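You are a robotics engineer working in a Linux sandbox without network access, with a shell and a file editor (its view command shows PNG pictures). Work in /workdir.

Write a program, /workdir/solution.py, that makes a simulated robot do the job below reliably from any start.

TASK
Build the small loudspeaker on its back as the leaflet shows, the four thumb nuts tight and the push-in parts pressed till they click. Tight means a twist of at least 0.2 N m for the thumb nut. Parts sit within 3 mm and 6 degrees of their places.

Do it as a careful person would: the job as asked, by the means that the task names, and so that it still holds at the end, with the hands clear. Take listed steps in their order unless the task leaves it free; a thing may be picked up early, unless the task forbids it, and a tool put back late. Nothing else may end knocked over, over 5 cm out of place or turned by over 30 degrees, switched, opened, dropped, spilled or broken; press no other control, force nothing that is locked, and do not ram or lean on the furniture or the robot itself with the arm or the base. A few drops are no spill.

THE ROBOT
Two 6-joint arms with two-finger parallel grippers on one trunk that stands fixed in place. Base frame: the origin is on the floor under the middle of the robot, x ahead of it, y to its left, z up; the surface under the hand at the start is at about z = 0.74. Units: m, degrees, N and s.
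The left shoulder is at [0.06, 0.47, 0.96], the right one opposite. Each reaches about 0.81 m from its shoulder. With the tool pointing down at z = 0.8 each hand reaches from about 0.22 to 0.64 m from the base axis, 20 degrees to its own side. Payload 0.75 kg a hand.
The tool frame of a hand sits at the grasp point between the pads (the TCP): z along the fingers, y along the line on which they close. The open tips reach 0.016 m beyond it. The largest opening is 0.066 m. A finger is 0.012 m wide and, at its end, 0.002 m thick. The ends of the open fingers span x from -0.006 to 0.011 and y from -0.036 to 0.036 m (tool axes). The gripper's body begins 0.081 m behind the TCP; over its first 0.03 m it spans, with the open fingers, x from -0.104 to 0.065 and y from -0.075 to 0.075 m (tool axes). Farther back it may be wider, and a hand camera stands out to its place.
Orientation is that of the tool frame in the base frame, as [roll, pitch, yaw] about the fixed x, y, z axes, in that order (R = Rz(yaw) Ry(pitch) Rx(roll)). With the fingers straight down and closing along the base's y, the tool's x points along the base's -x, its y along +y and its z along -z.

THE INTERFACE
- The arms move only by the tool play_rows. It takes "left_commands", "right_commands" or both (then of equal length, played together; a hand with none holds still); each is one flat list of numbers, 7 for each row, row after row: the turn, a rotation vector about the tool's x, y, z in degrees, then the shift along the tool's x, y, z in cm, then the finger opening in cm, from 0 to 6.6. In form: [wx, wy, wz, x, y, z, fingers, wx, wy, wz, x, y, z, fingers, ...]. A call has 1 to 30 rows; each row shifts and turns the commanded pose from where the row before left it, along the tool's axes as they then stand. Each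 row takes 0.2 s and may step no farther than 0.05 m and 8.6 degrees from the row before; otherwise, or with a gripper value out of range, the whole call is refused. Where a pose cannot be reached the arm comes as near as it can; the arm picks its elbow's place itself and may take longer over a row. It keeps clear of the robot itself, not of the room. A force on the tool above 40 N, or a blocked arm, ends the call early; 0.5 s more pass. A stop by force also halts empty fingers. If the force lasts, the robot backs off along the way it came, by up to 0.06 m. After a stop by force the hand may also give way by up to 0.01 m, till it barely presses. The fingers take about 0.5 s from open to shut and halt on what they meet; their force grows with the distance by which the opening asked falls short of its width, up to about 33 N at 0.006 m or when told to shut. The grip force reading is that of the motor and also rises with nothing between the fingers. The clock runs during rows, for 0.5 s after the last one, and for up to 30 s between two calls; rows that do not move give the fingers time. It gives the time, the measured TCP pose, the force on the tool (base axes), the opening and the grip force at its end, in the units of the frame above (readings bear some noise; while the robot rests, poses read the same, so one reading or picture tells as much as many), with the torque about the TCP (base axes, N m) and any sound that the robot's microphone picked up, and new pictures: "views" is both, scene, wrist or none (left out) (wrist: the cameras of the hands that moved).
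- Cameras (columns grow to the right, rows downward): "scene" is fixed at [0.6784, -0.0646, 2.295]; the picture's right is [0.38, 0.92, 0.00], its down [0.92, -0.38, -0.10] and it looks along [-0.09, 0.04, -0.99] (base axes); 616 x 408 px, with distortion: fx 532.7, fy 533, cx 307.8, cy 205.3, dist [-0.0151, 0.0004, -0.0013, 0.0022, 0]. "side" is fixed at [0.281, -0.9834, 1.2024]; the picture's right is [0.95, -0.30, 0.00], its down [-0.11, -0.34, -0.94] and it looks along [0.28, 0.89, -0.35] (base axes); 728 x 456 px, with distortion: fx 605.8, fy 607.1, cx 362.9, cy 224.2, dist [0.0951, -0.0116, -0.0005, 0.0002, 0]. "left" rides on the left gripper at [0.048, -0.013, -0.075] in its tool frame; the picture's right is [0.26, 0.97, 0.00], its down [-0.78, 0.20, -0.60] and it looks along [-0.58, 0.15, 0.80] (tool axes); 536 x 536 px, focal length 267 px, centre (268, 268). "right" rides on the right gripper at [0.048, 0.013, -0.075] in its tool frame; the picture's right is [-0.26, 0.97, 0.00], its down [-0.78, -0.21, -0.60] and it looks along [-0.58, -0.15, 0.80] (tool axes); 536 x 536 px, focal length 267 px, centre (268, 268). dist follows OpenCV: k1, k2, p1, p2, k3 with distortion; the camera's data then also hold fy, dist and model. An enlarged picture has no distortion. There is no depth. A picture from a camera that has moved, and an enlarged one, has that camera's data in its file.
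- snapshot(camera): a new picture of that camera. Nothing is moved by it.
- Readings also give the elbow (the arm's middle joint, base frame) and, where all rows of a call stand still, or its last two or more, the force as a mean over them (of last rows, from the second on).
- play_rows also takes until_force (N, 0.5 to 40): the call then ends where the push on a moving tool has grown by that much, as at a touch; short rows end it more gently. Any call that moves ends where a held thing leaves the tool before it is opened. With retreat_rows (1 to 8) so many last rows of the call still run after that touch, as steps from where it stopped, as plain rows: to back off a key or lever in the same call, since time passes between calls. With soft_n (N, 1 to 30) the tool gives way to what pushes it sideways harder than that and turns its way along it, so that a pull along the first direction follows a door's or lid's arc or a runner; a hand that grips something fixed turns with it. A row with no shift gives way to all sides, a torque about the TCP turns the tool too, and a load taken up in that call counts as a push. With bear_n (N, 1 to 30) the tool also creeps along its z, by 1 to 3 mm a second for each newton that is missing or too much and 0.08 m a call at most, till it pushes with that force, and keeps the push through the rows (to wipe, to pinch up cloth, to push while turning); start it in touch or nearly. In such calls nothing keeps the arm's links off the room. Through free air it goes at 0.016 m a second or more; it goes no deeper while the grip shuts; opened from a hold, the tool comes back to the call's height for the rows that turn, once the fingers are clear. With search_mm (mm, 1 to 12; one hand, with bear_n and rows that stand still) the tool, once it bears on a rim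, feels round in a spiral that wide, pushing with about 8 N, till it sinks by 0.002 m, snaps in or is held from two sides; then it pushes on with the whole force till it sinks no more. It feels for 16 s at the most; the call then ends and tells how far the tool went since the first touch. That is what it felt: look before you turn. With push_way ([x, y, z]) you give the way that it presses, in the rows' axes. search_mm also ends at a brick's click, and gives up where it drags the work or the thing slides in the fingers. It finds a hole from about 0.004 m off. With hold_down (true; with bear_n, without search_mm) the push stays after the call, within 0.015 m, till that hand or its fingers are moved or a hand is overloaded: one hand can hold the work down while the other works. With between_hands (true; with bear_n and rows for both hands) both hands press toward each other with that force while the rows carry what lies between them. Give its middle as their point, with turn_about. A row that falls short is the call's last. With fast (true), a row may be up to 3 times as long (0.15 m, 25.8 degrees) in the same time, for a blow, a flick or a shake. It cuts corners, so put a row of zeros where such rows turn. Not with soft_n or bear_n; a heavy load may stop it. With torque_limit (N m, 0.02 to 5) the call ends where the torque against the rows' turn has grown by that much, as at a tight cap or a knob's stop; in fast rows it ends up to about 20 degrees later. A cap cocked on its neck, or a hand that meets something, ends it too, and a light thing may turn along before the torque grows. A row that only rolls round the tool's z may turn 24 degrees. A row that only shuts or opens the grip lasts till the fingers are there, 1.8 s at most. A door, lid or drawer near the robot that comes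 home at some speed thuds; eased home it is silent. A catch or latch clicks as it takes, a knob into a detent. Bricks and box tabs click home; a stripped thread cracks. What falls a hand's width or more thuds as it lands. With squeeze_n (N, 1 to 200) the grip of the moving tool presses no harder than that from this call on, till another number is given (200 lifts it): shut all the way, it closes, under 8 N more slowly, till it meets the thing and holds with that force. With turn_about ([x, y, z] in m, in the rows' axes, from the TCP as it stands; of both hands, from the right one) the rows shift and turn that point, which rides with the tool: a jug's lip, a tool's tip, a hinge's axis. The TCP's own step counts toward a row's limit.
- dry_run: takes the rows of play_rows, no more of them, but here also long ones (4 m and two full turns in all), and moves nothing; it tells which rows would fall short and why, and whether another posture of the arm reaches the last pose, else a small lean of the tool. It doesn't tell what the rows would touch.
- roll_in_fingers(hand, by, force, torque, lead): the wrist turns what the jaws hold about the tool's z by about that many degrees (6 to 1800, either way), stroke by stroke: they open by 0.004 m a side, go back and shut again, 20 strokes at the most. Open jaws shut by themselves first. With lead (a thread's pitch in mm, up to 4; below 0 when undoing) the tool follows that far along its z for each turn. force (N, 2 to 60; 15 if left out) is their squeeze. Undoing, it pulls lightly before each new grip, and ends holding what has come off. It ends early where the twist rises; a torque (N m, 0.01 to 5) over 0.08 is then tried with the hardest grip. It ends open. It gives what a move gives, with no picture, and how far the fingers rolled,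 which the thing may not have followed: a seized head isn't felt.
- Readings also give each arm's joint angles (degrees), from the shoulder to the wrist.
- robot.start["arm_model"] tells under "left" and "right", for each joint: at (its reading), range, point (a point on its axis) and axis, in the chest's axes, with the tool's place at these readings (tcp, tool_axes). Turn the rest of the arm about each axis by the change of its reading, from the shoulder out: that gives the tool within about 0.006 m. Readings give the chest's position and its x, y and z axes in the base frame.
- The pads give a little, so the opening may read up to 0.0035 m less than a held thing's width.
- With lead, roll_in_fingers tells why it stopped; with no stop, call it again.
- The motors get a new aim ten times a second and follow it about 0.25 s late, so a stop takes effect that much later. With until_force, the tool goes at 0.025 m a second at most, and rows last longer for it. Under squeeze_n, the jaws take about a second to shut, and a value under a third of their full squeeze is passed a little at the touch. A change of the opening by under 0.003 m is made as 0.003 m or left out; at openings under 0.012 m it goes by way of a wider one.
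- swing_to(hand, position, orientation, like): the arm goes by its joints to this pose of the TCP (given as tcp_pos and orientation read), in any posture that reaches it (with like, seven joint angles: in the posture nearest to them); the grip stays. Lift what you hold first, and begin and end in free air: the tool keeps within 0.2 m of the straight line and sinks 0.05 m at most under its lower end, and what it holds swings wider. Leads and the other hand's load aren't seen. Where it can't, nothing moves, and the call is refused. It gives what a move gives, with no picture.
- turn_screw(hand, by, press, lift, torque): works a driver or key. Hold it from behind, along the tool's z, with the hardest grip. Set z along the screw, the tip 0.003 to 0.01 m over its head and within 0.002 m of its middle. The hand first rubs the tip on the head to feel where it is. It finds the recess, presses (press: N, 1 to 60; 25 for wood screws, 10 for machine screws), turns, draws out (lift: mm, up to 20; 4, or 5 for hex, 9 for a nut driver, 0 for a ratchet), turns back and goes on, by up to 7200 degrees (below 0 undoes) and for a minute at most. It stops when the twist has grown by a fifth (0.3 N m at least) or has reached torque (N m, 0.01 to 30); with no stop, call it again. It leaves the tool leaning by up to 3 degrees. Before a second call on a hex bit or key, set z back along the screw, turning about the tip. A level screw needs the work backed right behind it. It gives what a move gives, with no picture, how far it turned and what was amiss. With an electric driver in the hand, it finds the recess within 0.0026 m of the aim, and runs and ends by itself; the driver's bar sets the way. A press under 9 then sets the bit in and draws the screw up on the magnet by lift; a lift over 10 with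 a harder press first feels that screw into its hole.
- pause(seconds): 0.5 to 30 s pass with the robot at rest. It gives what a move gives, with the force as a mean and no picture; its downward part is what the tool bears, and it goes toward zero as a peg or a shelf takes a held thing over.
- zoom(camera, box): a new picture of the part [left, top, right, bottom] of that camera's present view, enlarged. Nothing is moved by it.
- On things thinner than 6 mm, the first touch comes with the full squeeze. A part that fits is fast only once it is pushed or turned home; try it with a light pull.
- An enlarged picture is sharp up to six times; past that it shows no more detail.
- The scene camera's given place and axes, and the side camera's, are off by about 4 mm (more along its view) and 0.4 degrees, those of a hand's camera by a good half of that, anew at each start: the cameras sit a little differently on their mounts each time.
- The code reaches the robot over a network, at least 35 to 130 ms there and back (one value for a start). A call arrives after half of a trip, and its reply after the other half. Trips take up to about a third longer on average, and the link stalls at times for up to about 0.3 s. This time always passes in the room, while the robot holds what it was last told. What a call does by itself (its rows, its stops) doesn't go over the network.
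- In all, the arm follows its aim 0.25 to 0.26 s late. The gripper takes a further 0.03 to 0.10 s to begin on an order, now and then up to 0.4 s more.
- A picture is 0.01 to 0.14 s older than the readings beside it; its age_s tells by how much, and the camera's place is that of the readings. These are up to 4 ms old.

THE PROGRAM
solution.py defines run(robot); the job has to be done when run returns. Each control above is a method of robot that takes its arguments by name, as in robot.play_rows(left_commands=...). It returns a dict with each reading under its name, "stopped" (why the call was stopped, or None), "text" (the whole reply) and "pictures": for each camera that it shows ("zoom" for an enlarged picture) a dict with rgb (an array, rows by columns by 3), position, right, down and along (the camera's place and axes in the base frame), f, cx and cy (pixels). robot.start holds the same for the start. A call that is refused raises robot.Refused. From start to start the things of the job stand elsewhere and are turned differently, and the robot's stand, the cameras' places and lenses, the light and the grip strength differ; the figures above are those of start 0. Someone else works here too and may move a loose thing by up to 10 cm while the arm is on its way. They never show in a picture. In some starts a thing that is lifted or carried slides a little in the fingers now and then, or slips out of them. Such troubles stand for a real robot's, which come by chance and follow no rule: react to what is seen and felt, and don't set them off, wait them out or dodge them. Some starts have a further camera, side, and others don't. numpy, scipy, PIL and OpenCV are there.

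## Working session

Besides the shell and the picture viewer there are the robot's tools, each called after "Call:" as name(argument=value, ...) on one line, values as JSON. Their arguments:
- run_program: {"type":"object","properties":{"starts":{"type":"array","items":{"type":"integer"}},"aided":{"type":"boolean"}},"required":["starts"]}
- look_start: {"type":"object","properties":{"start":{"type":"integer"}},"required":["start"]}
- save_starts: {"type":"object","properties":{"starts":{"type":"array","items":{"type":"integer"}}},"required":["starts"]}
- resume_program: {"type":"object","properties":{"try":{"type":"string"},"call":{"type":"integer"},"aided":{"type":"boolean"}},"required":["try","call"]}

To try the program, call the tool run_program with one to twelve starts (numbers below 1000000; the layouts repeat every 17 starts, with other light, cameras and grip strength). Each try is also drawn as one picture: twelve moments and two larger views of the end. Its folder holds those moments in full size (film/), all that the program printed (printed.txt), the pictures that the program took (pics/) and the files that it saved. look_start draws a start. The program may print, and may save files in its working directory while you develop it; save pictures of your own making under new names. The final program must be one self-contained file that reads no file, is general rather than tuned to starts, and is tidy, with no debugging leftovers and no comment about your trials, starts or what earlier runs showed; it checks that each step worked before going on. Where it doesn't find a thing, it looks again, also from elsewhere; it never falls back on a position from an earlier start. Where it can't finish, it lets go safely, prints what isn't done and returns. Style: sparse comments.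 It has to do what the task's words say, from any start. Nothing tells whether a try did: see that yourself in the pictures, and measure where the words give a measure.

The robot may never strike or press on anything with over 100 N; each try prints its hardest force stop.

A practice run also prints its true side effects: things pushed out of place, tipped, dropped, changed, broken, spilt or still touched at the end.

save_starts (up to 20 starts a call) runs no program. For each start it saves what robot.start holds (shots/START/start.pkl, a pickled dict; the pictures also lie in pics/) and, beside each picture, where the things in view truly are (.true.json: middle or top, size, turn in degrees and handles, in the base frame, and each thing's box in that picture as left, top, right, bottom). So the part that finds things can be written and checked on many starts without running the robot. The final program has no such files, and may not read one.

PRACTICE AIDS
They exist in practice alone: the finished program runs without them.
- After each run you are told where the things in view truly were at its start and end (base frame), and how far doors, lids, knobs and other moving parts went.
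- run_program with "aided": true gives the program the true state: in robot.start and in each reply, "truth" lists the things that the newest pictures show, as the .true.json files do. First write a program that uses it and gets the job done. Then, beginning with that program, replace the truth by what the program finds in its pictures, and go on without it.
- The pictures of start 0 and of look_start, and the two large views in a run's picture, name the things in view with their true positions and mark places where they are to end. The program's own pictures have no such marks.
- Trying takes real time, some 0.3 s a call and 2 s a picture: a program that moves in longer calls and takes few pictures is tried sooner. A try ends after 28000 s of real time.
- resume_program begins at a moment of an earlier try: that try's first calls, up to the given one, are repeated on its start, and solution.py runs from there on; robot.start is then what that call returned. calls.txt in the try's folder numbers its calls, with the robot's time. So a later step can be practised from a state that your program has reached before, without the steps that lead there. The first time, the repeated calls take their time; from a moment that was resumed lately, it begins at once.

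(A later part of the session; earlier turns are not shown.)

```bash
cd /workdir && cat src/j_job.py
```

```text
# ---------------------------------------------------------------- the job

class Job:
    def __init__(self, robot):
        self.robot = robot
        self.arms = [Arm(robot, side) for side in HANDS]
        self.bench, self.calibration = Bench(self.arms), Calibration(self.arms)
        self.cabinet = self.anchor = None
        self.done = 0

    # ------------------------------------------------------------ moving about

    def park(self, arm):
        if not arm.parked:
            inward = -np.sign(arm.shoulder[1])
            T = pose(arm.shoulder + (0, 0.29 * inward, 0.03), turn(EZ * inward * 90 * DEG) @ DOWN)
            self.travel(arm, T, 0)
            arm.parked = True

    def travel(self, arm, T, above=0.06):
        """Takes the tool over everything in between to a place above T."""
        if T[0, 3] > STAND[0]:
            self.park(self.arms[arm is self.arms[0]])
        cloud = hand_cloud(arm.gap if arm.load else arm.opening)
        if arm.load:
            cloud = np.vstack([cloud, apply(arm.hold, arm.load.cloud)])
        here = arm.pose
        for height in np.arange(0.76, 1.06, 0.012):
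            start = arm.drawn_in(shifted(here, EZ * max(0, height - here[2, 3])))
            end = arm.drawn_in(shifted(T, EZ * max(above, height - T[2, 3])))
            qa, qb = inverse(arm.side, start), inverse(arm.side, end)
            steps = int(np.abs((qb - qa) * (1, 1, 1, 0.5, 0.5, 0.5)).max() / (3 * DEG)) + 2
            way = (apply(forward(arm.side, q)[0], cloud) for q in np.linspace(qa, qb, steps))
            if all(X[:, 2].min() > TABLE + 0.03 and self.bench.clearance(np.vstack([X, X - 0.016 * EZ]), [arm.load]) > 0.012
                   for X in way):
                break
        arm.rise(start[2, 3] - here[2, 3] - 0.008)
        try:
            arm.swing(end)
        except Stopped:
            arm.creep(shifted(end, EZ * 0.01))

    # ------------------------------------------------------------ looking

    def survey(self, kinds=STOCK):
        """Finds the cabinet and the loose parts from overhead."""
        for arm in self.arms:
            self.park(arm)
        view, bench = overhead_view(self.robot, self.calibration.scene), self.bench
        cv2.imwrite(f"survey_{CALLS[0]}.png", np.uint8(view.rgb[:, :, ::-1]))  #D
        survey = Survey(view)
        if self.cabinet is None or not self.see_work(view):
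            covered = self.anchor is not self.cabinet
            found = survey.find("baffle" if covered else "cabinet", 1, [0], RIM * MM * covered)
            if not found:
                raise Trouble("the cabinet is not to be seen")
            if self.cabinet is None:
                self.cabinet = self.anchor = found[0]
            self.calibration.work = flat_pose(*found[0].place[:2], TABLE + RIM * MM * covered, bearing(found[0].pose[:3, 0]))
            self.calibration.loosen(20, 3)
            self.see_work(view)
        bench.parts = [self.cabinet] + [part for part in bench.parts if part.seat is not None]
        survey.explain(self.cabinet)
        for kind in kinds:
            count, tilts = STOCK[kind]
            count -= len(bench.of_kind(kind))
            bench.parts += survey.find(kind, count, tilts, 0.005 * (kind == "baffle")) if count else []
        bench.clutter = survey.clutter()
        bench.unseen = next((outline_of(apply(p.pose, p.cloud)) for p in bench.loose("baffle")), None)

    def search(self, kind):
        """Looks for a missing part from overhead, then with the hands' cameras."""
        self.survey()
        for arm, angle, reach in itertools.product(self.arms, (60, 25, -10), (0.3, 0.48)):
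            if self.bench.loose(kind):
                return
            toward = -np.sign(arm.shoulder[1]) * angle * DEG
            p = arm.shoulder + level(toward) * reach
            self.travel(arm, pose((p[0], p[1], TABLE + 0.25), turn(EZ * toward) @ turn(EY * 10 * DEG) @ DOWN), 0)
            view = arm.look()
            eye = view.camera[:3, 3]
            survey = Survey(flattened([view], eye, eye[:2] + [[-0.22], [0.22]]))
            for part in self.bench.parts:
                survey.explain(part)
            self.bench.parts += survey.find(kind, 1, STOCK[kind][1])
        if not self.bench.loose(kind):
            raise Trouble(f"no loose {kind} is to be seen")

    def see_work(self, view):
        """Finds the cabinet, or the baffle once that covers it."""
        lift = flat_pose(0, 0, 0 if self.anchor is self.cabinet else RIM * MM)
        others, cov = self.bench.others(view, self.anchor), self.calibration.cov.copy()
        for shift, twist in ((0, 0), (6, 2)):
            self.calibration.loosen(shift, twist)
            T = self.calibration.see_work(view, self.anchor.shape, others)
            if T is not None:
                self.set_work(T @ inv(lift))
                return True
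        self.calibration.cov = cov
        return False

    def set_work(self, T):
        self.cabinet.pose = T
        for part in self.bench.parts:
            if part.seat is not None:
                part.pose = T @ part.seat

    def see_part(self, view, part, shift, twist):
        loose = spread(shift, shift, 6, 5, 5, twist) if part.kind == "baffle" else spread(shift, shift, 0.7, 0.5, 0.5, twist)
        cov = loose + self.calibration.doubt(view, part.place) + spread(1, 1, 1, 0.3, 0.3, 0)
        fit = view.find(part.shape, part.pose, cov, self.bench.others(view, part))
        if fit.quality > 0.5:
            part.pose = fit.pose
        return fit.quality > 0.5

    def see_load(self, view):
        """Finds where the held part sits in the fingers; it may have slid since it was taken."""
        arm, part = view.arm, view.arm.load
        part.pose = expected = arm.pose @ arm.taken
        A = carry(part.place - apply(arm.pose, PAD)) @ both(arm.pose[:3, :3])
        others = self.bench.others(view, part)
        fit = view.find(part.shape, expected, A @ spread(1.2, 0.5, 1, 1, 1.5, 1) @ A.T, others, 0.5)
        if fit.quality < 0.75:
            slid = view.find(part.shape, expected, A @ spread(4, 0.8, 4, 3, 8, 3) @ A.T, others)
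            if slid.quality > max(fit.quality + 0.12, 0.55):
                fit, arm.taken = slid, inv(arm.pose) @ slid.pose
                log("SLID")  #D
        if fit.quality > 0.45:
            arm.hold = inv(arm.pose) @ fit.pose
            log("hold", part.kind, (arm.hold[:3, 3] * 1000).round(1), arm.hold[:3, 2])  #D
        part.pose = arm.pose @ arm.hold
        return fit.quality > 0.45

    def calibrate(self, arm):
        """Looks at the cabinet from a few sides, which tells the errors of the arm's joints."""
        toward = bearing(self.cabinet.place - arm.shoulder)
        reach = min(0.5, arm.radius(self.cabinet.place) - 0.06)
        seen = 0
        for back, aside, spin, tilt in ((0.04, 0, 0, 0), (0, 0.13, -60, 12), (0, -0.13, 60, 12), (0.1, 0, 20, -12)):
            p = arm.shoulder + level(toward) * (reach - back) + level(toward + 90 * DEG) * aside
            R = turn(EZ * (toward + spin * DEG)) @ turn(EY * tilt * DEG) @ DOWN
            self.travel(arm, pose((p[0], p[1], TABLE + 0.21), R), 0)
            seen += self.see_work(arm.look())
            if seen == 1:
                self.calibration.see_fingers(arm)
        if seen < 2:
            raise Trouble(f"the {arm.side} hand's camera does not find the cabinet")

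    def view_work(self, arm):
        toward = bearing(self.cabinet.place - arm.shoulder)
        p = self.cabinet.place - level(toward) * 0.05 + EZ * 0.21
        self.travel(arm, pose(p, turn(EZ * toward) @ DOWN), 0)
        view = arm.look()
        if not self.see_work(view):
            raise Trouble("the cabinet is not where it was")
        return view

    # ------------------------------------------------------------ handling

    def take(self, part, grasp):
        arm, grip = grasp.arm, grasp.grip
        arm.set_fingers(grip.opening)
        aimed = part.pose @ grasp.taking
        height = max(0.04, apply(part.pose, part.cloud)[:, 2].max() - aimed[2, 3] + 0.035)
        self.travel(arm, aimed, height + 0.025)
        arm.descend(arm.drawn_in(shifted(aimed, EZ * height)), 0.025)
        view = arm.look()
        if not (self.see_work(view) if part is self.cabinet else self.see_part(view, part, 6, 5)):
            raise Trouble(f"the {part.kind} is not where it was")
        T = part.pose @ grasp.taking
        for _ in range(3):
            miss = arm.descend(T)
            if norm(miss[:2]) < (0.0012 if part.kind == "nut" else 0.002) and abs(miss[2]) < 0.002:
                break
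        arm.set_fingers(0, grip.squeeze)
        log("GRIP", part.kind, "gap", arm.gap * 1000, "width", grip.width * 1000)  #D
        if not -0.008 < arm.gap - grip.width < 0.004:
            raise Trouble(f"the fingers did not close on the {part.kind}")
        slip = inv(T) @ arm.pose
        arm.hold = arm.taken = inv(grasp.tool @ pose(slip[:3, 3] * (1, 0, 1), slip[:3, :3]))
        arm.load, arm.grasp, arm.origin = part, grasp, part.pose

    def lift(self, arm):
        arm.rise(0.03)
        if not self.see_load(arm.look()):
            log("LOAD NOT SEEN")  #D

    def let_go(self, arm):
        part, arm.load = arm.load, None
        part.pose = arm.pose @ arm.hold
        arm.set_fingers(arm.grasp.grip.opening)
        arm.rise(max(0.02, apply(part.pose, part.cloud)[:, 2].max() - arm.pose[2, 3] + 0.025))

    def put_down(self, arm, rest):
        part = arm.load
        self.travel(arm, rest @ inv(arm.hold))
        self.see_load(arm.look())
        T = rest @ inv(arm.hold)
        arm.descend(shifted(T, EZ * 0.012))
        arm.sink(0.015 + max(0, arm.pose[2, 3] - T[2, 3] - 0.012) + 0.002 * arm.weight)
        self.let_go(arm)
        part.pose = pose((*part.place[:2], rest[2, 3]), rest[:3, :3])

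    def relay(self, part, fitters):
        plan = self.bench.relay(part, fitters)
        if plan is None:
            raise Trouble(f"no hand can get at the {part.kind}")
        grasp, rest = plan
        log("RELAY", part.kind, grasp.arm.side, "tilt", grasp.tilt / DEG, "pen", grasp.grip.penalty, part.place, rest[:3, 3], rest[:3, 2])  #D
        self.take(part, grasp)
        self.lift(grasp.arm)
        self.put_down(grasp.arm, rest)
        part.visited.append(part.place)

    def clear_hands(self):
        """Sets back whatever a hand still holds, and lifts the hands."""
        for arm in self.arms:
            if arm.load is self.cabinet and arm.load:
                self.let_go(arm)
            elif arm.load:
                arm.rise(0.03)
                self.put_down(arm, arm.origin)
            elif not arm.parked:
                arm.set_fingers(max(arm.opening, min(arm.gap + 0.012, 0.066)))
                arm.rise(0.03)

    def move_cabinet(self):
        cabinet, bench = self.cabinet, self.bench
        site = bench.site(cabinet)
        log("SITE", site[:3, 3], bearing(site[:3, 0]) / DEG)  #D
        bench.reserved = bench.swept(cabinet, site)
        for part in bench.in_the_way(bench.reserved):
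            seats = [np.array(seat) * MM for kind, seat in SEATS if kind == part.kind]
            self.relay(part, {arm for seat in seats for arm in bench.fitters(part.kind, site, seat)})
        bench.reserved = None
        for _ in range(5):
            miss = offset(site, cabinet.pose)
            log("CABINET miss", miss[:3] * 1000, miss[5] / DEG)  #D
            if norm(miss[:2]) < 0.008 and abs(miss[5]) < 4 * DEG:
                return
            rough = abs(miss[5]) > 20 * DEG or norm(miss[:2]) > 0.1
            plan = bench.haul(cabinet, shifted(site, EX * 0.02 * rough))
            if plan is None:
                break
            grasp, way = plan
            arm = grasp.arm
            log("HAUL", arm.side, grasp.grip.point, grasp.tilt / DEG, len(way))  #D
            self.take(cabinet, grasp)
            first = arm.command @ inv(arm.aim(way[0] @ grasp.tool))
            arm.play(*((first @ arm.aim(T @ grasp.tool), 0.012) for T in way[1:]))
            arm.play((nudged(arm.command, offset(way[-1] @ grasp.tool, arm.pose) * (1, 1, 0, 0, 0, 1)), 0.008))
            self.let_go(arm)
            cabinet.pose = self.calibration.work = flat_pose(*cabinet.place[:2], TABLE, bearing(cabinet.pose[:3, 0]))
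            self.calibration.loosen(12, 6)
            self.view_work(arm)
            truth_of(self, "cabinet")  #D
        raise Trouble("the cabinet could not be drawn within reach")

    # ------------------------------------------------------------ fitting

    def align(self, arm, S):
        """Holds the load just above its seat, lined up by the hand's camera."""
        part = arm.load
        hover = shifted(S, EZ * ((FIRST_TOUCH[part.kind] + (6 if arm.weight else 4)) * MM - S[2, 3]))
        self.travel(arm, self.cabinet.pose @ hover @ inv(arm.hold))
        seen = False
        for k in range(7):
            view = arm.look()
            self.see_load(view)
            seen |= self.see_work(view)
            miss = offset(arm.pose @ arm.hold, self.cabinet.pose @ hover)
            log("ALIGN", part.kind, k, *mmdeg(miss))  #D
            truth_of(self, part.kind, part.place)  #D
            if not seen and part.kind != "baffle":
                raise Trouble("the cabinet is not where it was")
            if k and norm(miss[:2]) < (0.0005 + 0.0001 * k) and abs(miss[2]) < 0.003:
                break
            arm.descend(self.cabinet.pose @ hover @ inv(arm.hold), learning=1 / (1 + 0.5 * k))

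    def height_of_load(self, arm, S):
        return (inv(self.cabinet.pose @ S) @ arm.pose @ arm.hold)[2, 3]

    def insert(self, arm, S):
        """Lowers the load into its seat, and feels for the way in if it lands on a rim."""
        kind = arm.load.kind
        rim = FIRST_TOUCH[kind] * MM - S[2, 3]
        for _ in range(3):
            self.align(arm, S)
            arm.sink(self.height_of_load(arm, S) - max(rim - 0.011, -0.004) + 0.001 * arm.weight, 0.003)
            log("ENTERED", kind, self.height_of_load(arm, S) * 1000, "rim", rim * 1000)  #D
            if self.height_of_load(arm, S) > rim - 0.003:
                arm.bear(8, 2, search_mm=3)
                log("SEARCHED", kind, self.height_of_load(arm, S) * 1000)  #D
            if self.height_of_load(arm, S) < rim - 0.003:
                height = self.height_of_load(arm, S)
                if height > 0.003:
                    arm.sink(height + 0.002)
                log("SUNK", kind, self.height_of_load(arm, S) * 1000)  #D
                return
            arm.rise(0.015)
        raise Trouble(f"the {kind} does not go into its place")

    def lay_in(self, arm, S):
        self.insert(arm, S)
        if self.height_of_load(arm, S) > 0.002 or arm.load.kind == "board":
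            arm.bear(4 if arm.load.kind == "block" else 9, 8)
            log("BORE", self.height_of_load(arm, S) * 1000)  #D
        if self.height_of_load(arm, S) > 0.005:
            raise Trouble(f"the {arm.load.kind} does not go down into its place")
        self.let_go(arm)

    def push_in(self, arm, S):
        part, clicks = arm.load, arm.clicks
        self.insert(arm, S)
        for force in (12, 26):
            if arm.clicks == clicks:
                arm.bear(force, 12)
                log("PRESSED", force, self.height_of_load(arm, S) * 1000)  #D
        self.let_go(arm)
        truth_of(self, part.kind, part.place) if arm.look() else 0  #D
        if arm.clicks == clicks:
            self.press_on_top(arm, part, S)
        if arm.clicks == clicks:
            log("NO CLICK")  #D

    def press_on_top(self, arm, part, S):
        top, opening = np.array(PRESS[part.kind]) * MM
        arm.set_fingers(opening)
        R = turn_onto(arm.pose[:3, 2], -EZ) @ arm.pose[:3, :3]
        arm.descend(pose(apply(self.cabinet.pose @ S, EZ * (top + 0.007)) - R @ TIP, R), 0.02)
        arm.bear(30, 16)
        log("TOP PRESSED", (inv(self.cabinet.pose @ S) @ arm.pose)[2, 3] * 1000 - top * 1000 - 15.2)  #D
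        arm.rise(0.03)

    def screw_on(self, arm, S):
        """Sets a nut on its stud, runs it down in strokes of the wrist and tightens it."""
        nut = arm.load
        self.align(arm, S)
        arm.sink(self.height_of_load(arm, S) - 0.003, 0.003)
        upright = pose(apply(self.cabinet.pose @ S, EZ * 0.0205), turn_onto(arm.pose[:3, 2], -EZ) @ arm.pose[:3, :3])
        target = forward(arm.side, arm.joints(upright))[0][:3, 3]
        # A turning wrist frees the other joints from their friction, and the arm then sags.
        shift = target + EZ * 0.011 + level(bearing(target - arm.shoulder)) * 0.0025 - arm.command[:3, 3]
        arm.roll(-STROKE, 22.5, shift)
        arm.roll(STROKE, 22.5, squeeze_n=15, torque_limit=0.2)
        view = arm.look()
        self.see_load(view)
        self.see_work(view)
        miss = offset(nut.pose, self.cabinet.pose @ S)
        log("NUT ON", *mmdeg(miss))  #D
        truth_of(self, "nut", nut.place)  #D
        if norm(miss[:2]) > 0.0025:
            raise Trouble("the nut is not on its stud")
        arm.load, tight = None, False
        for _ in range(14):
            arm.opening = 0.034
            arm.roll(-STROKE, 22.5)
            error = target - arm.reading[:3, 3]
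            log("err", error * 1000)  #D
            arm.opening = 0
            if arm.roll(STROKE, 22.5, error * (0.5, 0.5, 0.5 if error[2] > 0 else 0.15), squeeze_n=15, torque_limit=0.2):
                tight = self.tighten(arm, target)
            if tight or arm.gap < 0.02:
                break
        arm.set_fingers(0.04)
        arm.rise(0.035)
        nut.pose = self.cabinet.pose @ S
        if not tight:
            raise Trouble("the nut did not come tight")

    def tighten(self, arm, target):
        lift = target + EZ * 0.011 + level(bearing(target - arm.shoulder)) * 0.0025 - arm.command[:3, 3]
        arm.opening = 0.034
        arm.roll(min(inverse(arm.side, arm.command)[5] / DEG - 5, 40), 22.5, lift)
        arm.set_fingers(0)
        stopped = arm.roll(STROKE, 4, torque_limit=0.3)
        log("TIGHTEN", stopped, arm.twist)  #D
        return stopped and abs(arm.twist) > 0.26

    def check_seated(self, arm, part, S):
        view = arm.look()
        part.pose = self.cabinet.pose @ S
        if part.kind == "baffle":
            self.anchor, self.calibration.work = part, self.calibration.work @ S
            self.calibration.loosen(1, 0.4)
        self.see_work(view)
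        fit = view.find(part.shape, self.cabinet.pose @ S, spread(1, 1, 2, 2, 2, 2), self.bench.others(view, part))
        log("SEATED", part.kind, fit.quality, *mmdeg(offset(fit.pose, self.cabinet.pose @ S)))  #D
        truth_of(self, part.kind, part.place); truth_of(self, "cabinet")  #D
        part.seat = S
        self.set_work(self.cabinet.pose)

    def install(self, kind, seat):
        bench = self.bench
        if not bench.loose(kind):
            self.search(kind)
        fitters = bench.fitters(kind, self.cabinet.pose, seat)
        for _ in range(5):
            part = min(bench.loose(kind), key=lambda p: bench.work_left(p.place, p.pose[:3, 2], fitters))
            grasp = bench.direct(part, self.cabinet.pose, seat)
            if grasp is None:
                self.relay(part, fitters)
                continue
            log("INSTALL", kind, grasp.arm.side, part.place)  #D
            arm, S = grasp.arm, bench.seat_for(part, grasp, self.cabinet.pose, seat)[1]
            self.take(part, grasp)
            self.lift(arm)
            (self.screw_on if kind == "nut" else self.push_in if kind in PUSH_IN else self.lay_in)(arm, S)
            self.check_seated(arm, part, S)
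            return
        raise Trouble(f"the {kind} could not be brought within reach")

    # ------------------------------------------------------------ the whole

    def persist(self, step, *args, tries=4):
        """Does a step; after a mishap it frees the hands, looks afresh and does it again."""
        for attempt in range(tries):
            try:
                if attempt:
                    self.clear_hands()
                    self.survey()
                return step(*args)
            except (Trouble, self.robot.Refused) as trouble:
                log("TROUBLE", trouble, traceback.format_exc().splitlines()[-9:-2])  #D
                self.bench.reserved, reason = None, trouble
        raise Trouble(reason)

    def build(self):
        if self.cabinet is None:  #D
            self.persist(self.survey, ())
            for arm in self.arms:
                self.persist(self.calibrate, arm)
            self.persist(self.survey)
            checkpoint(self, "surveyed")  #D
        if self.done == 0:  #D
            self.persist(self.move_cabinet)
        for kind, seat in SEATS[self.done:]:
            checkpoint(self, kind)  #D
            self.persist(self.install, kind, np.array(seat) * MM)
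            self.done += 1

    def leave(self):
        self.clear_hands()
        for arm in self.arms:
            self.park(arm)


def run(robot):
    job = Job(robot)
    try:
        job.build()
    except Trouble as trouble:
        print(f"Not done ({trouble}): " + ", ".join(kind for kind, _ in SEATS[job.done:]))
    job.leave()
```

```bash
cd /workdir; cat tr.sh lg.sh crop.py sim_plan.py smoke.py; ls runs | tail -8; ls
```

```text
#!/bin/bash
# tr.sh runprefix: the steps and troubles of each start
for d in runs/$1*; do echo "== $d"; grep -h "TROUBLE\|SLID\|NOT SEEN\|NO CLICK\|SEARCHED\|TOP PRESS" $d/log.txt | sed "s/\['.*line [0-9]*, in \([a-z_]*\).*line [0-9]*, in \([a-z_]*\).*/(\1 \2)/" | cut -c1-110 | tr '\n' ';'; echo; done
#!/bin/bash
# lg.sh run start from to [grep -v pattern]
awk -v a=$3 -v b=$4 '$1+0>=a && $1+0<=b' runs/$1_start$2/log.txt | grep -v "${5:-offsets}" | sed 's/the commanded pose is now the measured one/CMD=MEAS/; s/(the readings are from after the stop)//' | cut -c1-${W:-170}
"""crop.py rundir cols size call[:raw] ...: crops round the fitted non-anchor part, raw beside overlay"""
exec(open('/workdir/dev.py').read())
log_fit=lambda *a:None
def getfit(d,c,k=0):
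    F=[f for f in pickle.load(open(d+'/fits.pkl','rb')) if f['call']==c][k]
    fn=[f for f in glob.glob(d+'/pics/*.json') if 'true' not in f and (lambda j:np.allclose(j['position'],F['key'][0]) and j['age_s']==F['key'][1] and j['cx']==F['key'][2])(json.load(open(f)))][-1][:-4]+'png'
    v=View(loadpic(fn),F['camera'])
    if F['gap'] is not None: v.fingers=[(fingers_shape(F['gap']),F['tool'])]
    return v,F
if __name__=='__main__':
    d=sys.argv[1]; ims=[]; size=int(sys.argv[3])
    for a in sys.argv[4:]:
        c,k=(a+':0').split(':')[:2]; v,F=getfit(d,int(c),int(k)); sh=SHAPES[F['kind']]
        uv=np.clip(v.project(apply(F["pose"],CLOUDS[F["kind"]]))[0],0,v.size); c0=(uv.min(0)+uv.max(0))/2; w=min(np.ptp(uv,axis=0).max()*.7,268); s=size/2/w
        im=cv2.warpAffine((255*(v.rgb[:,:,::-1]/255)**.7).astype(np.uint8),np.array([[s,0,size/2-s*c0[0]],[0,s,size/2-s*c0[1]]]),(size,size),flags=cv2.INTER_CUBIC); ims.append(im.copy())
        P,nn,st=v.edges(sh,F['pose'],[(SHAPES[k],T) for k,T in F['others']]); u=v.project(apply(F['pose'],P))[0]; pl,di=v.candidates(u,nn,st,3,.7); ok=((np.abs(pl)<1.2)*di).max(1)>.2
        for p,o in zip((u-c0)*s+size/2,ok): cv2.circle(im,tuple(int(x) for x in p*16),20,(0,255,0) if o else (255,0,255),-1,cv2.LINE_AA,4)
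        ims.append(im)
    sheet(ims,int(sys.argv[2]))
exec(open('dev.py').read())
log=lambda *a:None
ims=[]
for n in [int(a) for a in sys.argv[1:]] or range(17):
    t0=time.time(); R=FakeRobot(n); arms=[Arm(R,h) for h in HANDS]; B=Bench(arms); B.parts=true_parts(n); cab=B.of_kind('cabinet')[0]
    first=[Part(p.kind,p.pose) for p in B.parts]; goal=B.site(cab); B.reserved=B.swept(cab,goal); out=[]; lines=[(B.reserved,(200,200,0))]
    def move(p,fit):
        o=B.relay(p,fit)
        if o is None: out.append(p.kind+':NONE%d'%len(B.varied_grasps(p))); return False
        g,rest=o; out.append(f'{p.kind}>{g.arm.side[0]}{abs(g.tilt)/DEG:.0f}'+(f'({g.grip.penalty})' if g.grip.penalty else '')); lines.append(([p.place,rest[:3,3]],COL[p.kind])); p.pose=rest; p.visited.append(p.place); return True
    for p in B.in_the_way(B.reserved):
        move(p,list({a for k,s in SEATS if k==p.kind for a in B.fitters(k,goal,np.array(s)*MM)}))
    for k in range(4):
        if norm(offset(goal,cab.pose))<.01: break
        o=B.haul(cab,goal)
        if o is None: out.append('HAUL NONE'); cab.pose=goal; break
        out.append(f'haul:{o[0].arm.side[0]}{len(o[1])}'); cab.pose=o[1][-1]
    B.reserved=None
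    for kind,seat in SEATS:
        seat=np.array(seat)*MM; fit=B.fitters(kind,cab.pose,seat)
        for k in range(5):
            if not B.loose(kind): out.append(kind+' missing'); break
            p=min(B.loose(kind),key=lambda p:B.work_left(p.place,p.pose[:3,2],fit)); g=B.direct(p,cab.pose,seat)
            if g: p.seat=B.seat_for(p,g,cab.pose,seat)[1]; p.pose=cab.pose@p.seat; out.append(kind.upper()[:2]+g.arm.side[0]); break
            if not move(p,fit): break
        else: out.append(kind+':LOOP')
        if kind=='baffle' and p.seat is None: p.seat=pose(seat); p.pose=cab.pose@p.seat
    print(n,goal[:2,3],round(bearing(goal[:2,0])/DEG),'turn',round(offset(goal,first[[p.kind for p in first].index('cabinet')].pose)[5]/DEG),' '.join(out),round(time.time()-t0),'s')
    ims.append(plan_picture(first+[cab],lines,label=str(n)))
sheet(ims,4)
"""smoke.py layout...: runs the job against a perfect kinematic robot with stubbed vision, to catch plain bugs"""
exec(open('/workdir/dev.py').read())
os.makedirs('/tmp/smoke',exist_ok=True); os.chdir('/tmp/smoke'); RESUME=None
checkpoint=lambda *a:None
class Fake:
    Refused=type('Refused',(Exception,),{})
    def __init__(s,n):
        s.start=FakeRobot(n).start; s.T={h:tcp(s.start,h) for h in HANDS}; s.gap={h:.066 for h in HANDS}; s.t=0; s.n=0; s.job=None; s.twist=0; s.rolled=0
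        s.mount={h:inv(s.T[h])@camera_pose(s.start['pictures'][h]) for h in HANDS}; s.truth=None
    def reply(s,text='',**kw):
        r=dict(stopped=None,text=text,time_s=round(s.t,1),pictures={}); s.n+=1
        for h in HANDS: r.update({h+'_tcp_pos':s.T[h][:3,3].tolist(),h+'_orientation':Rotation.from_matrix(s.T[h][:3,:3]).as_euler('xyz',degrees=True).tolist(),h+'_finger_gap':s.gap[h],h+'_ft_force':[0,0,0],h+'_ft_torque':[0,0,s.twist],h+'_joint angles':[0]*7})
        return {**r,**kw}
    def play_rows(s,**kw):
        h='left' if 'left_commands' in kw else 'right'; rows=np.reshape(kw[h+'_commands'],(-1,7)); assert 1<=len(rows)<=30,len(rows); text=''; s.twist=0
        for r in rows:
            assert norm(r[3:6])<=5.001 and (norm(r[:3])<=8.6 or (norm(r[:2])==0 and norm(r[3:6])==0 and abs(r[2])<=24)),r
            s.T[h]=s.T[h]@pose(r[3:6]/100,turn(r[:3]*DEG)); s.t+=.2
            s.gap[h]=r[6]/100 if r[6]>0 else s.width
            if 'torque_limit' in kw:
                s.rolled+=r[2]
                if s.rolled>2100: text='now the measured one'; s.twist=.35; s.rolled*=kw['torque_limit']<.25; break
        if kw.get('bear_n',0)>20: text='click'
        s.t+=.6; return s.reply(text)
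    def swing_to(s,hand,position,orientation,like):
        T=pose(position,Rotation.from_euler('xyz',orientation,degrees=True).as_matrix()); s.t+=1+np.abs(inverse(hand,T)-inverse(hand,s.T[hand])).max()/1.0; s.T[hand]=T; return s.reply()
    def snapshot(s,camera):
        C=s.T[camera]@s.mount[camera]; s.t+=.1; s.pics+=1
        return s.reply(pictures={camera:dict(rgb=np.zeros((536,536,3)),f=267,cx=268,cy=268,position=C[:3,3],right=C[:3,0],down=C[:3,1],along=C[:3,2])})
View.find=lambda self,shape,prior,cov,others=(),least=.6: Fit(prior,np.eye(6),.9,100)
def survey(self,kinds=STOCK):
    for arm in self.arms: self.park(arm)
    if self.cabinet is None:
        self.bench.parts=true_parts(N); self.cabinet=self.anchor=self.bench.of_kind('cabinet')[0]; self.calibration.work=self.cabinet.pose
Job.survey=survey
take0=Job.take
def take(self,part,grasp): R.width=grasp.grip.width; take0(self,part,grasp)
Job.take=take
for N in map(int,sys.argv[1:]):
    R=Fake(N); R.pics=0; LOG.clear(); run(R); print(N,'time',round(R.t),'calls',R.n,'pics',R.pics); print('\n'.join([l for l in LOG if 'TROUBLE' in l or 'Traceback' in l][:3]))
021_start39
021_start40
021_start41
021_start43
021_start44
021_start45
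022_start35
022_start36
build.py
crop.py
dev.py
dev_models.py
lg.sh
lib0.py
mont.py
pics
runs
shots
showfits.py
sim_plan.py
smoke.py
solution.py
src
src_old1
start0
t1.py
t10.py
t11.py
t12.py
t13.py
t2.py
t20.py
t21.py
t22.py
t23.py
t24.py
t3.py
t4.py
t5.py
t6.py
t7.py
t8.py
t9.py
t_survey.py
tr.sh
x0.py
x1.py
x2.py
x3.py
x4.py
```

```bash
cd /workdir && cat x4.py; cp -r src src_old2
```

```text
def run(robot):
    robot = Counted(robot)
    global log_call
    log_call = lambda *a: None
    try:
        register(); job = Job(robot); arm = job.arms[0]
        job.park(job.arms[1])
        def show(tag, ref):
            d = offset(arm.reading, ref); R = turn(-EZ * bearing(ref[:3, 3] - arm.shoulder))
            log(tag, 'radial,tang,z', (R @ d[:3] * 1000).round(1), 'lead', ((inverse('left', arm.command) - inverse('left', arm.reading)) / DEG).round(2))
        for r in (0.53, 0.38):
            T = pose(arm.shoulder * (1, 1, 0) + level(-40 * DEG) * r + EZ * 0.89, turn(-EZ * 40 * DEG) @ DOWN)
            arm.swing(shifted(T, EZ * 0.04)); arm.descend(T); arm.descend(T); ref = arm.reading; show('desc', ref)
            arm.send([STILL] * 10); show('still', ref)
            for a in (0.5, 3, 12):
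                arm.send([[0, 0, a * s, 0, 0, 0] for s in (1, -1, -1, 1) * 3]); show(f'wiggle {a}', ref)
            for a in (20,):
                arm.send([[0, 0, a * s, 0, 0, 0] for s in (1, 1, 1, -1, -1, -1, -1, -1, -1, 1, 1, 1)]); show(f'long {a}', ref)
            ref = arm.reading
            for d in ((1, 0, 0), (0, 1, 0), (0, 0, 1), (-1, 0, 0), (0, -1, 0), (0, 0, -1)):
                s = turn(-EZ * 40 * DEG) @ np.array(d) * 0.002
                arm.command = shifted(arm.command, s)
                arm.send([[0, 0, 0, *(s * 100 @ arm.command[:3, :3])]] + [[0, 0, 12 * k, 0, 0, 0] for k in (1, -1, -1, 1) * 2]); show(f'step {d}', ref)
            for name, flip in (('none', (0, 0, 0, 0, 0, 0)), ('sh', (0, -2.2, 0, 0, 0, 0)), ('sh+w', (0, -2.2, 0, 0, 0.9, 0)), ('sh+e', (0, -2.2, -0.7, 0, 0.9, 0))):
                arm.descend(T); ref = arm.reading; show('desc', ref)
                arm.play((forward('left', inverse('left', arm.command) + np.radians(flip))[0] if any(flip) else shifted(arm.command, EZ * 0.02), 0.02)); show('flip ' + name, ref)
                arm.play((shifted(arm.command, EZ * 0.012), 0.012)); show('  +12', ref)
                arm.play((shifted(arm.command, EZ * 0.02), 0.012)); show('  +32', ref)
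        for opts in (dict(), dict(fast=True)):
            try:
                ref = arm.reading
                arm.send([[0, 0, 22, 0, 0, 0]] * 5, turn_about=[0.003, 0, 0], **opts); show(f'about {opts}', ref)
                arm.send([[0, 0, -22, 0, 0, 0]] * 5, turn_about=[0.003, 0, 0], **opts); show(f'back {opts}', ref)
            except robot.Refused as e: log('refused', e)
        try: arm.send([[0, 0, 22, 0, 0.1, 0]] * 2); log('shift ok')
        except robot.Refused as e: log('refused', e)
    except Exception: log(traceback.format_exc()); print(traceback.format_exc()[-300:])
    flush()
```

```bash
cd /workdir && cat runs/022_start35/log.txt | cut -c1-140; cat dev.py | head -60
```

```text
3 descend miss [-0.0 0.6 0.7] [0.2 -0.3 -0.1] lead [-0.  -0.1 -0.1 -0.3 -0.2 -0.2]
4 descend miss [0.4 0.1 0.2] [-0.0 0.3 0.3] lead [-0.1 -0.3  0.3 -0.2 -0.5 -0.1]
4 desc radial,tang,z [0. 0. 0.] lead [-0.16 -0.35  0.34 -0.14 -0.61 -0.03]
5 still radial,tang,z [-0.9 -0.3 -1.1] lead [-0.12 -0.28 -0.   -0.14 -0.44 -0.09]
6 wiggle 0.5 radial,tang,z [-1.5 -1.2 -3.9] lead [-0.1  -0.45 -0.24  0.06 -0.23 -0.12]
7 wiggle 3 radial,tang,z [-1.5 -1.4 -5.5] lead [-0.08 -0.52 -0.44  0.07  0.04  0.1 ]
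8 wiggle 12 radial,tang,z [-0.9 -1.  -5.8] lead [-0.13 -0.53 -0.48  0.07  0.29  0.35]
9 long 20 radial,tang,z [-0.6 -1.3 -5.9] lead [-0.13 -0.59 -0.38  0.17  0.26  0.53]
10 step (1, 0, 0) radial,tang,z [ 0.6 -0.2 -0.6] lead [-0.07 -0.61 -0.46  0.07 -0.04  0.31]
11 step (0, 1, 0) radial,tang,z [ 1.4  0.1 -0.7] lead [ 0.11 -0.64 -0.43  0.07  0.15  0.59]
12 step (0, 0, 1) radial,tang,z [ 0.   0.3 -0.2] lead [ 0.09 -0.72 -0.57  0.07 -0.02  0.57]
13 step (-1, 0, 0) radial,tang,z [-1.4  1.  -2.9] lead [ 0.08 -1.17 -0.29 -0.13 -0.06  0.51]
14 step (0, -1, 0) radial,tang,z [-1.5  0.7 -4.5] lead [-0.13 -1.24 -0.48 -0.03  0.2   0.37]
15 step (0, 0, -1) radial,tang,z [-1.7 -0.2 -5.5] lead [-0.07 -1.16 -0.43  0.07  0.07  0.21]
16 descend miss [-1.6 0.4 -11.1] [0.4 0.7 -0.1] lead [-0.1 -1.  -0.2 -0.1 -0.  -0.1]
16 desc radial,tang,z [0. 0. 0.] lead [-0.09 -1.21 -0.29 -0.08  0.12 -0.14]
17 flip none radial,tang,z [-0.6 -0.1 10.6] lead [-0.08 -2.15 -0.43 -0.08  0.3  -0.13]
18   +12 radial,tang,z [-0.9 -0.1 18.5] lead [-0.12 -2.45 -0.68  0.02  0.45 -0.18]
19   +32 radial,tang,z [ 0.1 -0.3 36.3] lead [-0.1  -2.88 -0.33  0.02  0.13 -0.16]
20 descend miss [1.3 -0.8 -3.0] [0.3 0.3 -0.0] lead [-0.1 -1.7  0.6 -0.1 -0.4 -0.1]
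20 desc radial,tang,z [0. 0. 0.] lead [-0.12 -1.87  0.75 -0.1  -0.51 -0.14]
21 flip sh radial,tang,z [-0.7 -0.4  4.2] lead [-0.11 -3.12 -0.14  0.    0.14 -0.15]
22   +12 radial,tang,z [-2.6 -0.6 12.8] lead [-0.09 -2.9  -1.2   0.    0.68 -0.14]
23   +32 radial,tang,z [-1.1 -1.  34.3] lead [-0.05 -2.79 -1.08  0.    0.55 -0.09]
24 descend miss [0.8 0.3 10.9] [-0.6 -0.8 -0.0] lead [-0.2 -0.7  0.5 -0.1 -0.5 -0.2]
24 desc radial,tang,z [0. 0. 0.] lead [-0.2  -0.46  0.45 -0.1  -0.53 -0.22]
25 flip sh+w radial,tang,z [-1.7 -0.5  0. ] lead [-0.14 -2.59  0.34 -0.1   0.02 -0.06]
26   +12 radial,tang,z [-5.6 -0.4  3. ] lead [-0.15 -2.99 -0.71 -0.1   0.15 -0.07]
27   +32 radial,tang,z [-3.2 -0.4 23.1] lead [-0.15 -3.29 -0.14 -0.1  -0.11 -0.08]
28 descend miss [1.0 0.6 2.2] [-0.1 -0.3 -0.1] lead [-0.2 -0.5  0.4 -0.2 -0.4 -0.3]
28 desc radial,tang,z [0. 0. 0.] lead [-0.26 -0.44  0.43 -0.2  -0.42 -0.36]
29 flip sh+e radial,tang,z [-0.9 -0.8 -0.9] lead [-0.24 -2.65 -0.43  0.    0.44 -0.29]
30   +12 radial,tang,z [-2.4 -1.7  6.4] lead [-0.15 -2.93 -0.83  0.    0.43 -0.09]
31   +32 radial,tang,z [-0.8 -2.6 25.5] lead [-0.05 -3.12 -0.67  0.01  0.35  0.01]
33 descend miss [-1.1 -0.0 1.6] [-0.3 -0.2 -0.0] lead [-0.2 -0.1  0.1 -0.1 -0.2 -0.3]
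34 descend miss [0.1 -0.0 0.3] [0.2 -0.1 -0.0] lead [-0.1 -0.1  0.2 -0.3 -0.4 -0.2]
34 desc radial,tang,z [0. 0. 0.] lead [-0.1  -0.13  0.25 -0.32 -0.4  -0.11]
35 still radial,tang,z [-0.6 -0.1 -1.1] lead [-0.08 -0.2   0.11 -0.32 -0.29 -0.1 ]
36 wiggle 0.5 radial,tang,z [-1.8 -1.5 -3.2] lead [-0.03 -0.32 -0.18  0.03 -0.08 -0.02]
37 wiggle 3 radial,tang,z [-1.9 -1.7 -3.4] lead [-0.05 -0.31 -0.23  0.15 -0.03  0.01]
38 wiggle 12 radial,tang,z [-1.5 -1.4 -3.7] lead [-0.05 -0.42 -0.15  0.03 -0.01  0.36]
39 long 20 radial,tang,z [-1.8 -1.8 -4. ] lead [-0.05 -0.45 -0.16  0.15 -0.06  0.2 ]
40 step (1, 0, 0) radial,tang,z [ 1.   0.2 -0.3] lead [-0.07 -0.32 -0.42  0.15  0.07  0.08]
41 step (0, 1, 0) radial,tang,z [1.1 2.  0. ] lead [-0.04 -0.36 -0.3   0.14 -0.12 -0.08]
42 step (0, 0, 1) radial,tang,z [-0.   2.2  0. ] lead [-0.03 -0.54 -0.48  0.04 -0.06  0.58]
43 step (-1, 0, 0) radial,tang,z [-0.   2.5 -0.7] lead [-0.07 -0.88 -0.13  0.04  0.04  0.44]
44 step (0, -1, 0) radial,tang,z [ 0.1  1.3 -0.7] lead [-0.19 -0.9  -0.11  0.04  0.03  0.52]
45 step (0, 0, -1) radial,tang,z [ 0.6  0.2 -0.9] lead [-0.08 -0.69 -0.01  0.15 -0.08  0.17]
46 descend miss [-0.2 0.9 -0.4] [0.1 0.0 0.1] lead [-0.1 -0.1  0.1 -0.4 -0.4 -0.1]
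46 desc radial,tang,z [0. 0. 0.] lead [-0.15 -0.1   0.11 -0.39 -0.37 -0.02]
47 flip none radial,tang,z [-6.6 -1.3  2.8] lead [-0.06 -1.83 -1.18 -0.14  0.45  0.02]
48   +12 radial,tang,z [-4.4 -1.5 14.2] lead [-0.09 -2.26 -0.66 -0.03  0.17 -0.05]
49   +32 radial,tang,z [-3.4 -1.7 32.4] lead [-0.05 -2.39 -0.84 -0.02  0.47 -0.02]
50 descend miss [0.7 -1.3 -0.7] [-0.1 -0.1 -0.1] lead [-0.1 -0.3  0.3 -0.4 -0.3 -0.1]
50 desc radial,tang,z [0. 0. 0.] lead [-0.05 -0.34  0.33 -0.37 -0.22 -0.06]
51 flip sh radial,tang,z [ 0.8 -0.8  0. ] lead [-0.04 -2.56  0.35 -0.13 -0.03 -0.07]
52   +12 radial,tang,z [-2.3 -1.   9.6] lead [-0.01 -2.42 -0.38 -0.13  0.16 -0.14]
53   +32 radial,tang,z [-2.1 -1.  30.5] lead [-0.01 -2.22 -0.46 -0.13  0.03 -0.16]
54 descend miss [-1.5 0.8 0.2] [-0.1 0.1 0.2] lead [-0.1 -0.1 -0.  -0.3 -0.2  0.1]
54 desc radial,tang,z [0. 0. 0.] lead [-0.07 -0.01 -0.08 -0.25 -0.16  0.09]
55 flip sh+w radial,tang,z [-1.7 -0.9 -0.2] lead [-0.09 -2.24 -0.1   0.1   0.27 -0.01]
56   +12 radial,tang,z [-5.3 -1.   7.7] lead [-0.07 -2.4  -0.76  0.1   0.3   0.01]
57   +32 radial,tang,z [-4.4 -1.1 29.3] lead [-0.06 -2.23 -0.64  0.1   0.   -0.07]
58 descend miss [1.0 -2.2 0.4] [-0.1 0.2 0.0] lead [-0.  -0.4  0.5 -0.1 -0.5  0. ]
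58 desc radial,tang,z [0. 0. 0.] lead [-0.01 -0.45  0.64 -0.04 -0.55 -0.  ]
59 flip sh+e radial,tang,z [-0.7 -1.2  2.3] lead [ 0.17 -2.27 -0.12 -0.04  0.13  0.28]
60   +12 radial,tang,z [-3.5 -1.4 10.8] lead [ 0.2  -2.36 -0.73 -0.04  0.24  0.3 ]
61   +32 radial,tang,z [-1.9 -1.2 30.2] lead [ 0.17 -2.5  -0.64 -0.04  0.28  0.27]
62 about {} radial,tang,z [-1.6 -1.   5.6] lead [   0.31   -1.42   -0.98   -0.02    0.16 -109.  ]
63 back {} radial,tang,z [-0.7  0.2  6.7] lead [ 0.14 -1.33 -0.86 -0.04  0.23 -0.76]
64 about {'fast': True} radial,tang,z [-0.4 -1.2 -0.9] lead [   0.33   -1.36   -1.     -0.05    0.36 -108.86]
65 back {'fast': True} radial,tang,z [0.1 0.1 1.2] lead [ 0.07 -1.26 -0.71  0.07  0.01 -0.67]
66 shift ok
import pickle,json,glob,os,sys,time
for f in sorted(glob.glob('/workdir/src/[a-z]_*.py')): exec(open(f).read())
np.set_printoptions(precision=2, suppress=True, linewidth=200)
KIND={'speaker cabinet':'cabinet','damping block':'block','speaker baffle':'baffle','crossover board':'board','thumb nut':'nut','woofer':'woofer','tweeter':'tweeter','bass vent':'vent','level knob':'knob'}
def loadpic(f):
    p=json.load(open(f[:-3]+'json')); p['rgb']=cv2.imread(f)[:,:,::-1].copy(); return p
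def truepose(t):
    k=KIND[t['name']]; c=np.array(t['centre'])
    if k=='vent' and t['tilt']>45:
        R=turn(EZ*(t['yaw']+180)*DEG)@turn(EY*t['tilt']*DEG); return pose(c-R[:,2]*.0255,R)
    return flat_pose(c[0],c[1],c[2]-t['size'][2]/2 if k=='baffle' else t['foot_top_z'][0],t['yaw']*DEG)
def draw(v,items,scale=1,crop=None):
    im=cv2.resize(v.rgb.astype(np.uint8)[:,:,::-1],None,fx=scale,fy=scale,interpolation=cv2.INTER_CUBIC).copy()
    U=[]
    for shape,T,others in items:
        P,n,st=v.edges(shape,T,others)
        if len(P)==0: continue
        uv=v.project(apply(T,P))[0]; pl,di=v.candidates(uv,n,st,3,.7); ok=((np.abs(pl)<1.2)*di).max(1)>.2
        U.append((uv+.5)*scale)
        for u,o in zip((uv+.5)*scale-.5,ok): cv2.circle(im,tuple(int(x) for x in u*16),14,(0,255,0) if o else (255,0,255),-1,cv2.LINE_AA,4)
    if crop and not U: return cv2.resize(im,(crop,crop))
    if crop and U:
        U=np.vstack(U); c=(U.min(0)+U.max(0))/2; w=np.ptp(U,axis=0).max()*.6+10
        s=crop/2/w; im=cv2.warpAffine(im,np.array([[s,0,crop/2-s*c[0]],[0,s,crop/2-s*c[1]]]),(crop,crop),flags=cv2.INTER_AREA)
    return im
def sheet(ims,cols,out='/tmp/m.png'):
    h=max(i.shape[0] for i in ims); w=max(i.shape[1] for i in ims)
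    M=np.zeros(((len(ims)+cols-1)//cols*h,cols*w,3),np.uint8)
    for k,i in enumerate(ims): r,c=divmod(k,cols); M[r*h:r*h+i.shape[0],c*w:c*w+i.shape[1]]=i
    cv2.imwrite(out,M)
def tcp(r,h): return pose(r[h+'_tcp_pos'],Rotation.from_euler('xyz',r[h+'_orientation'],degrees=True).as_matrix())
def run_views(d):
    """yield (index, camera name, picture, last reading)"""
    L=pickle.load(open(d+'/log.pkl','rb')); fs=sorted(glob.glob(d+'/pics/*.png')); last=L[0][2]
    J={f:json.load(open(f[:-3]+'json')) for f in fs}
    for i,(n,kw,r) in enumerate(L):
        if 'left_tcp_pos' in r: last=r
        for c,p in r['pictures'].items():
            for f in fs:
                if f.endswith(c+'.png') and np.allclose(J[f]['position'],p['position']) and J[f]['cx']==p['cx'] and J[f]['age_s']==p['age_s']:
                    yield i,kw.get('camera',c),f,last,L[0][2]; break
from scipy.spatial import cKDTree
def bundle(kind,views,poses,cov,iters=(5,5,4,3,2,2),fixed=(),priors=None):
    par=dict(PAR[kind]); keys=[k for k in par if k not in fixed]; par0=dict(par); priors=priors or list(poses)
    for reach in iters:
        s=make(kind,par); S=[make(kind,{**par,k:par[k]+1e-3}) for k in keys]
        Hs=np.eye(len(keys))*.05; gs=np.array([par0[k]-par[k] for k in keys])*.05; Q=[]
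        for i,v in enumerate(views):
            F=v.fit(s,priors[i],cov,start=poses[i],reach=4); T=poses[i]=F.pose; Q.append(F.quality)
            P,n,st=v.edges(s,T)
            if len(P)<8: continue
            X=apply(T,P); pl,di=v.candidates(v.project(X)[0],n,st,int(reach*v.zoom+1),.7*v.zoom**.5)
            vote=di/(1+(pl/(reach*.5*v.zoom))**2)**2; k=vote.argmax(1); rows=np.arange(len(P)); miss=pl[rows,k]; w=vote[rows,k]
            J=v.jacobian(X,T[:3,3],n); eye=apply(inv(T),v.camera[:3,3]); pit=lambda p:4.0*norm(p-eye)/v.f
            idx=cKDTree(s.outline(eye,pit)[0]).query(P)[1]; N0=len(s.outline(eye,pit)[0])
            K=[]
            for s2 in S:
                O=s2.outline(eye,pit)[0]; dP=(O[idx] if len(O)==N0 else O[cKDTree(O).query(P)[1]])-P
                dP[np.linalg.norm(dP,axis=1)>5e-6]=0
                K.append(((dP/1e-3)@T[:3,:3].T*J[:,:3]).sum(1))
```

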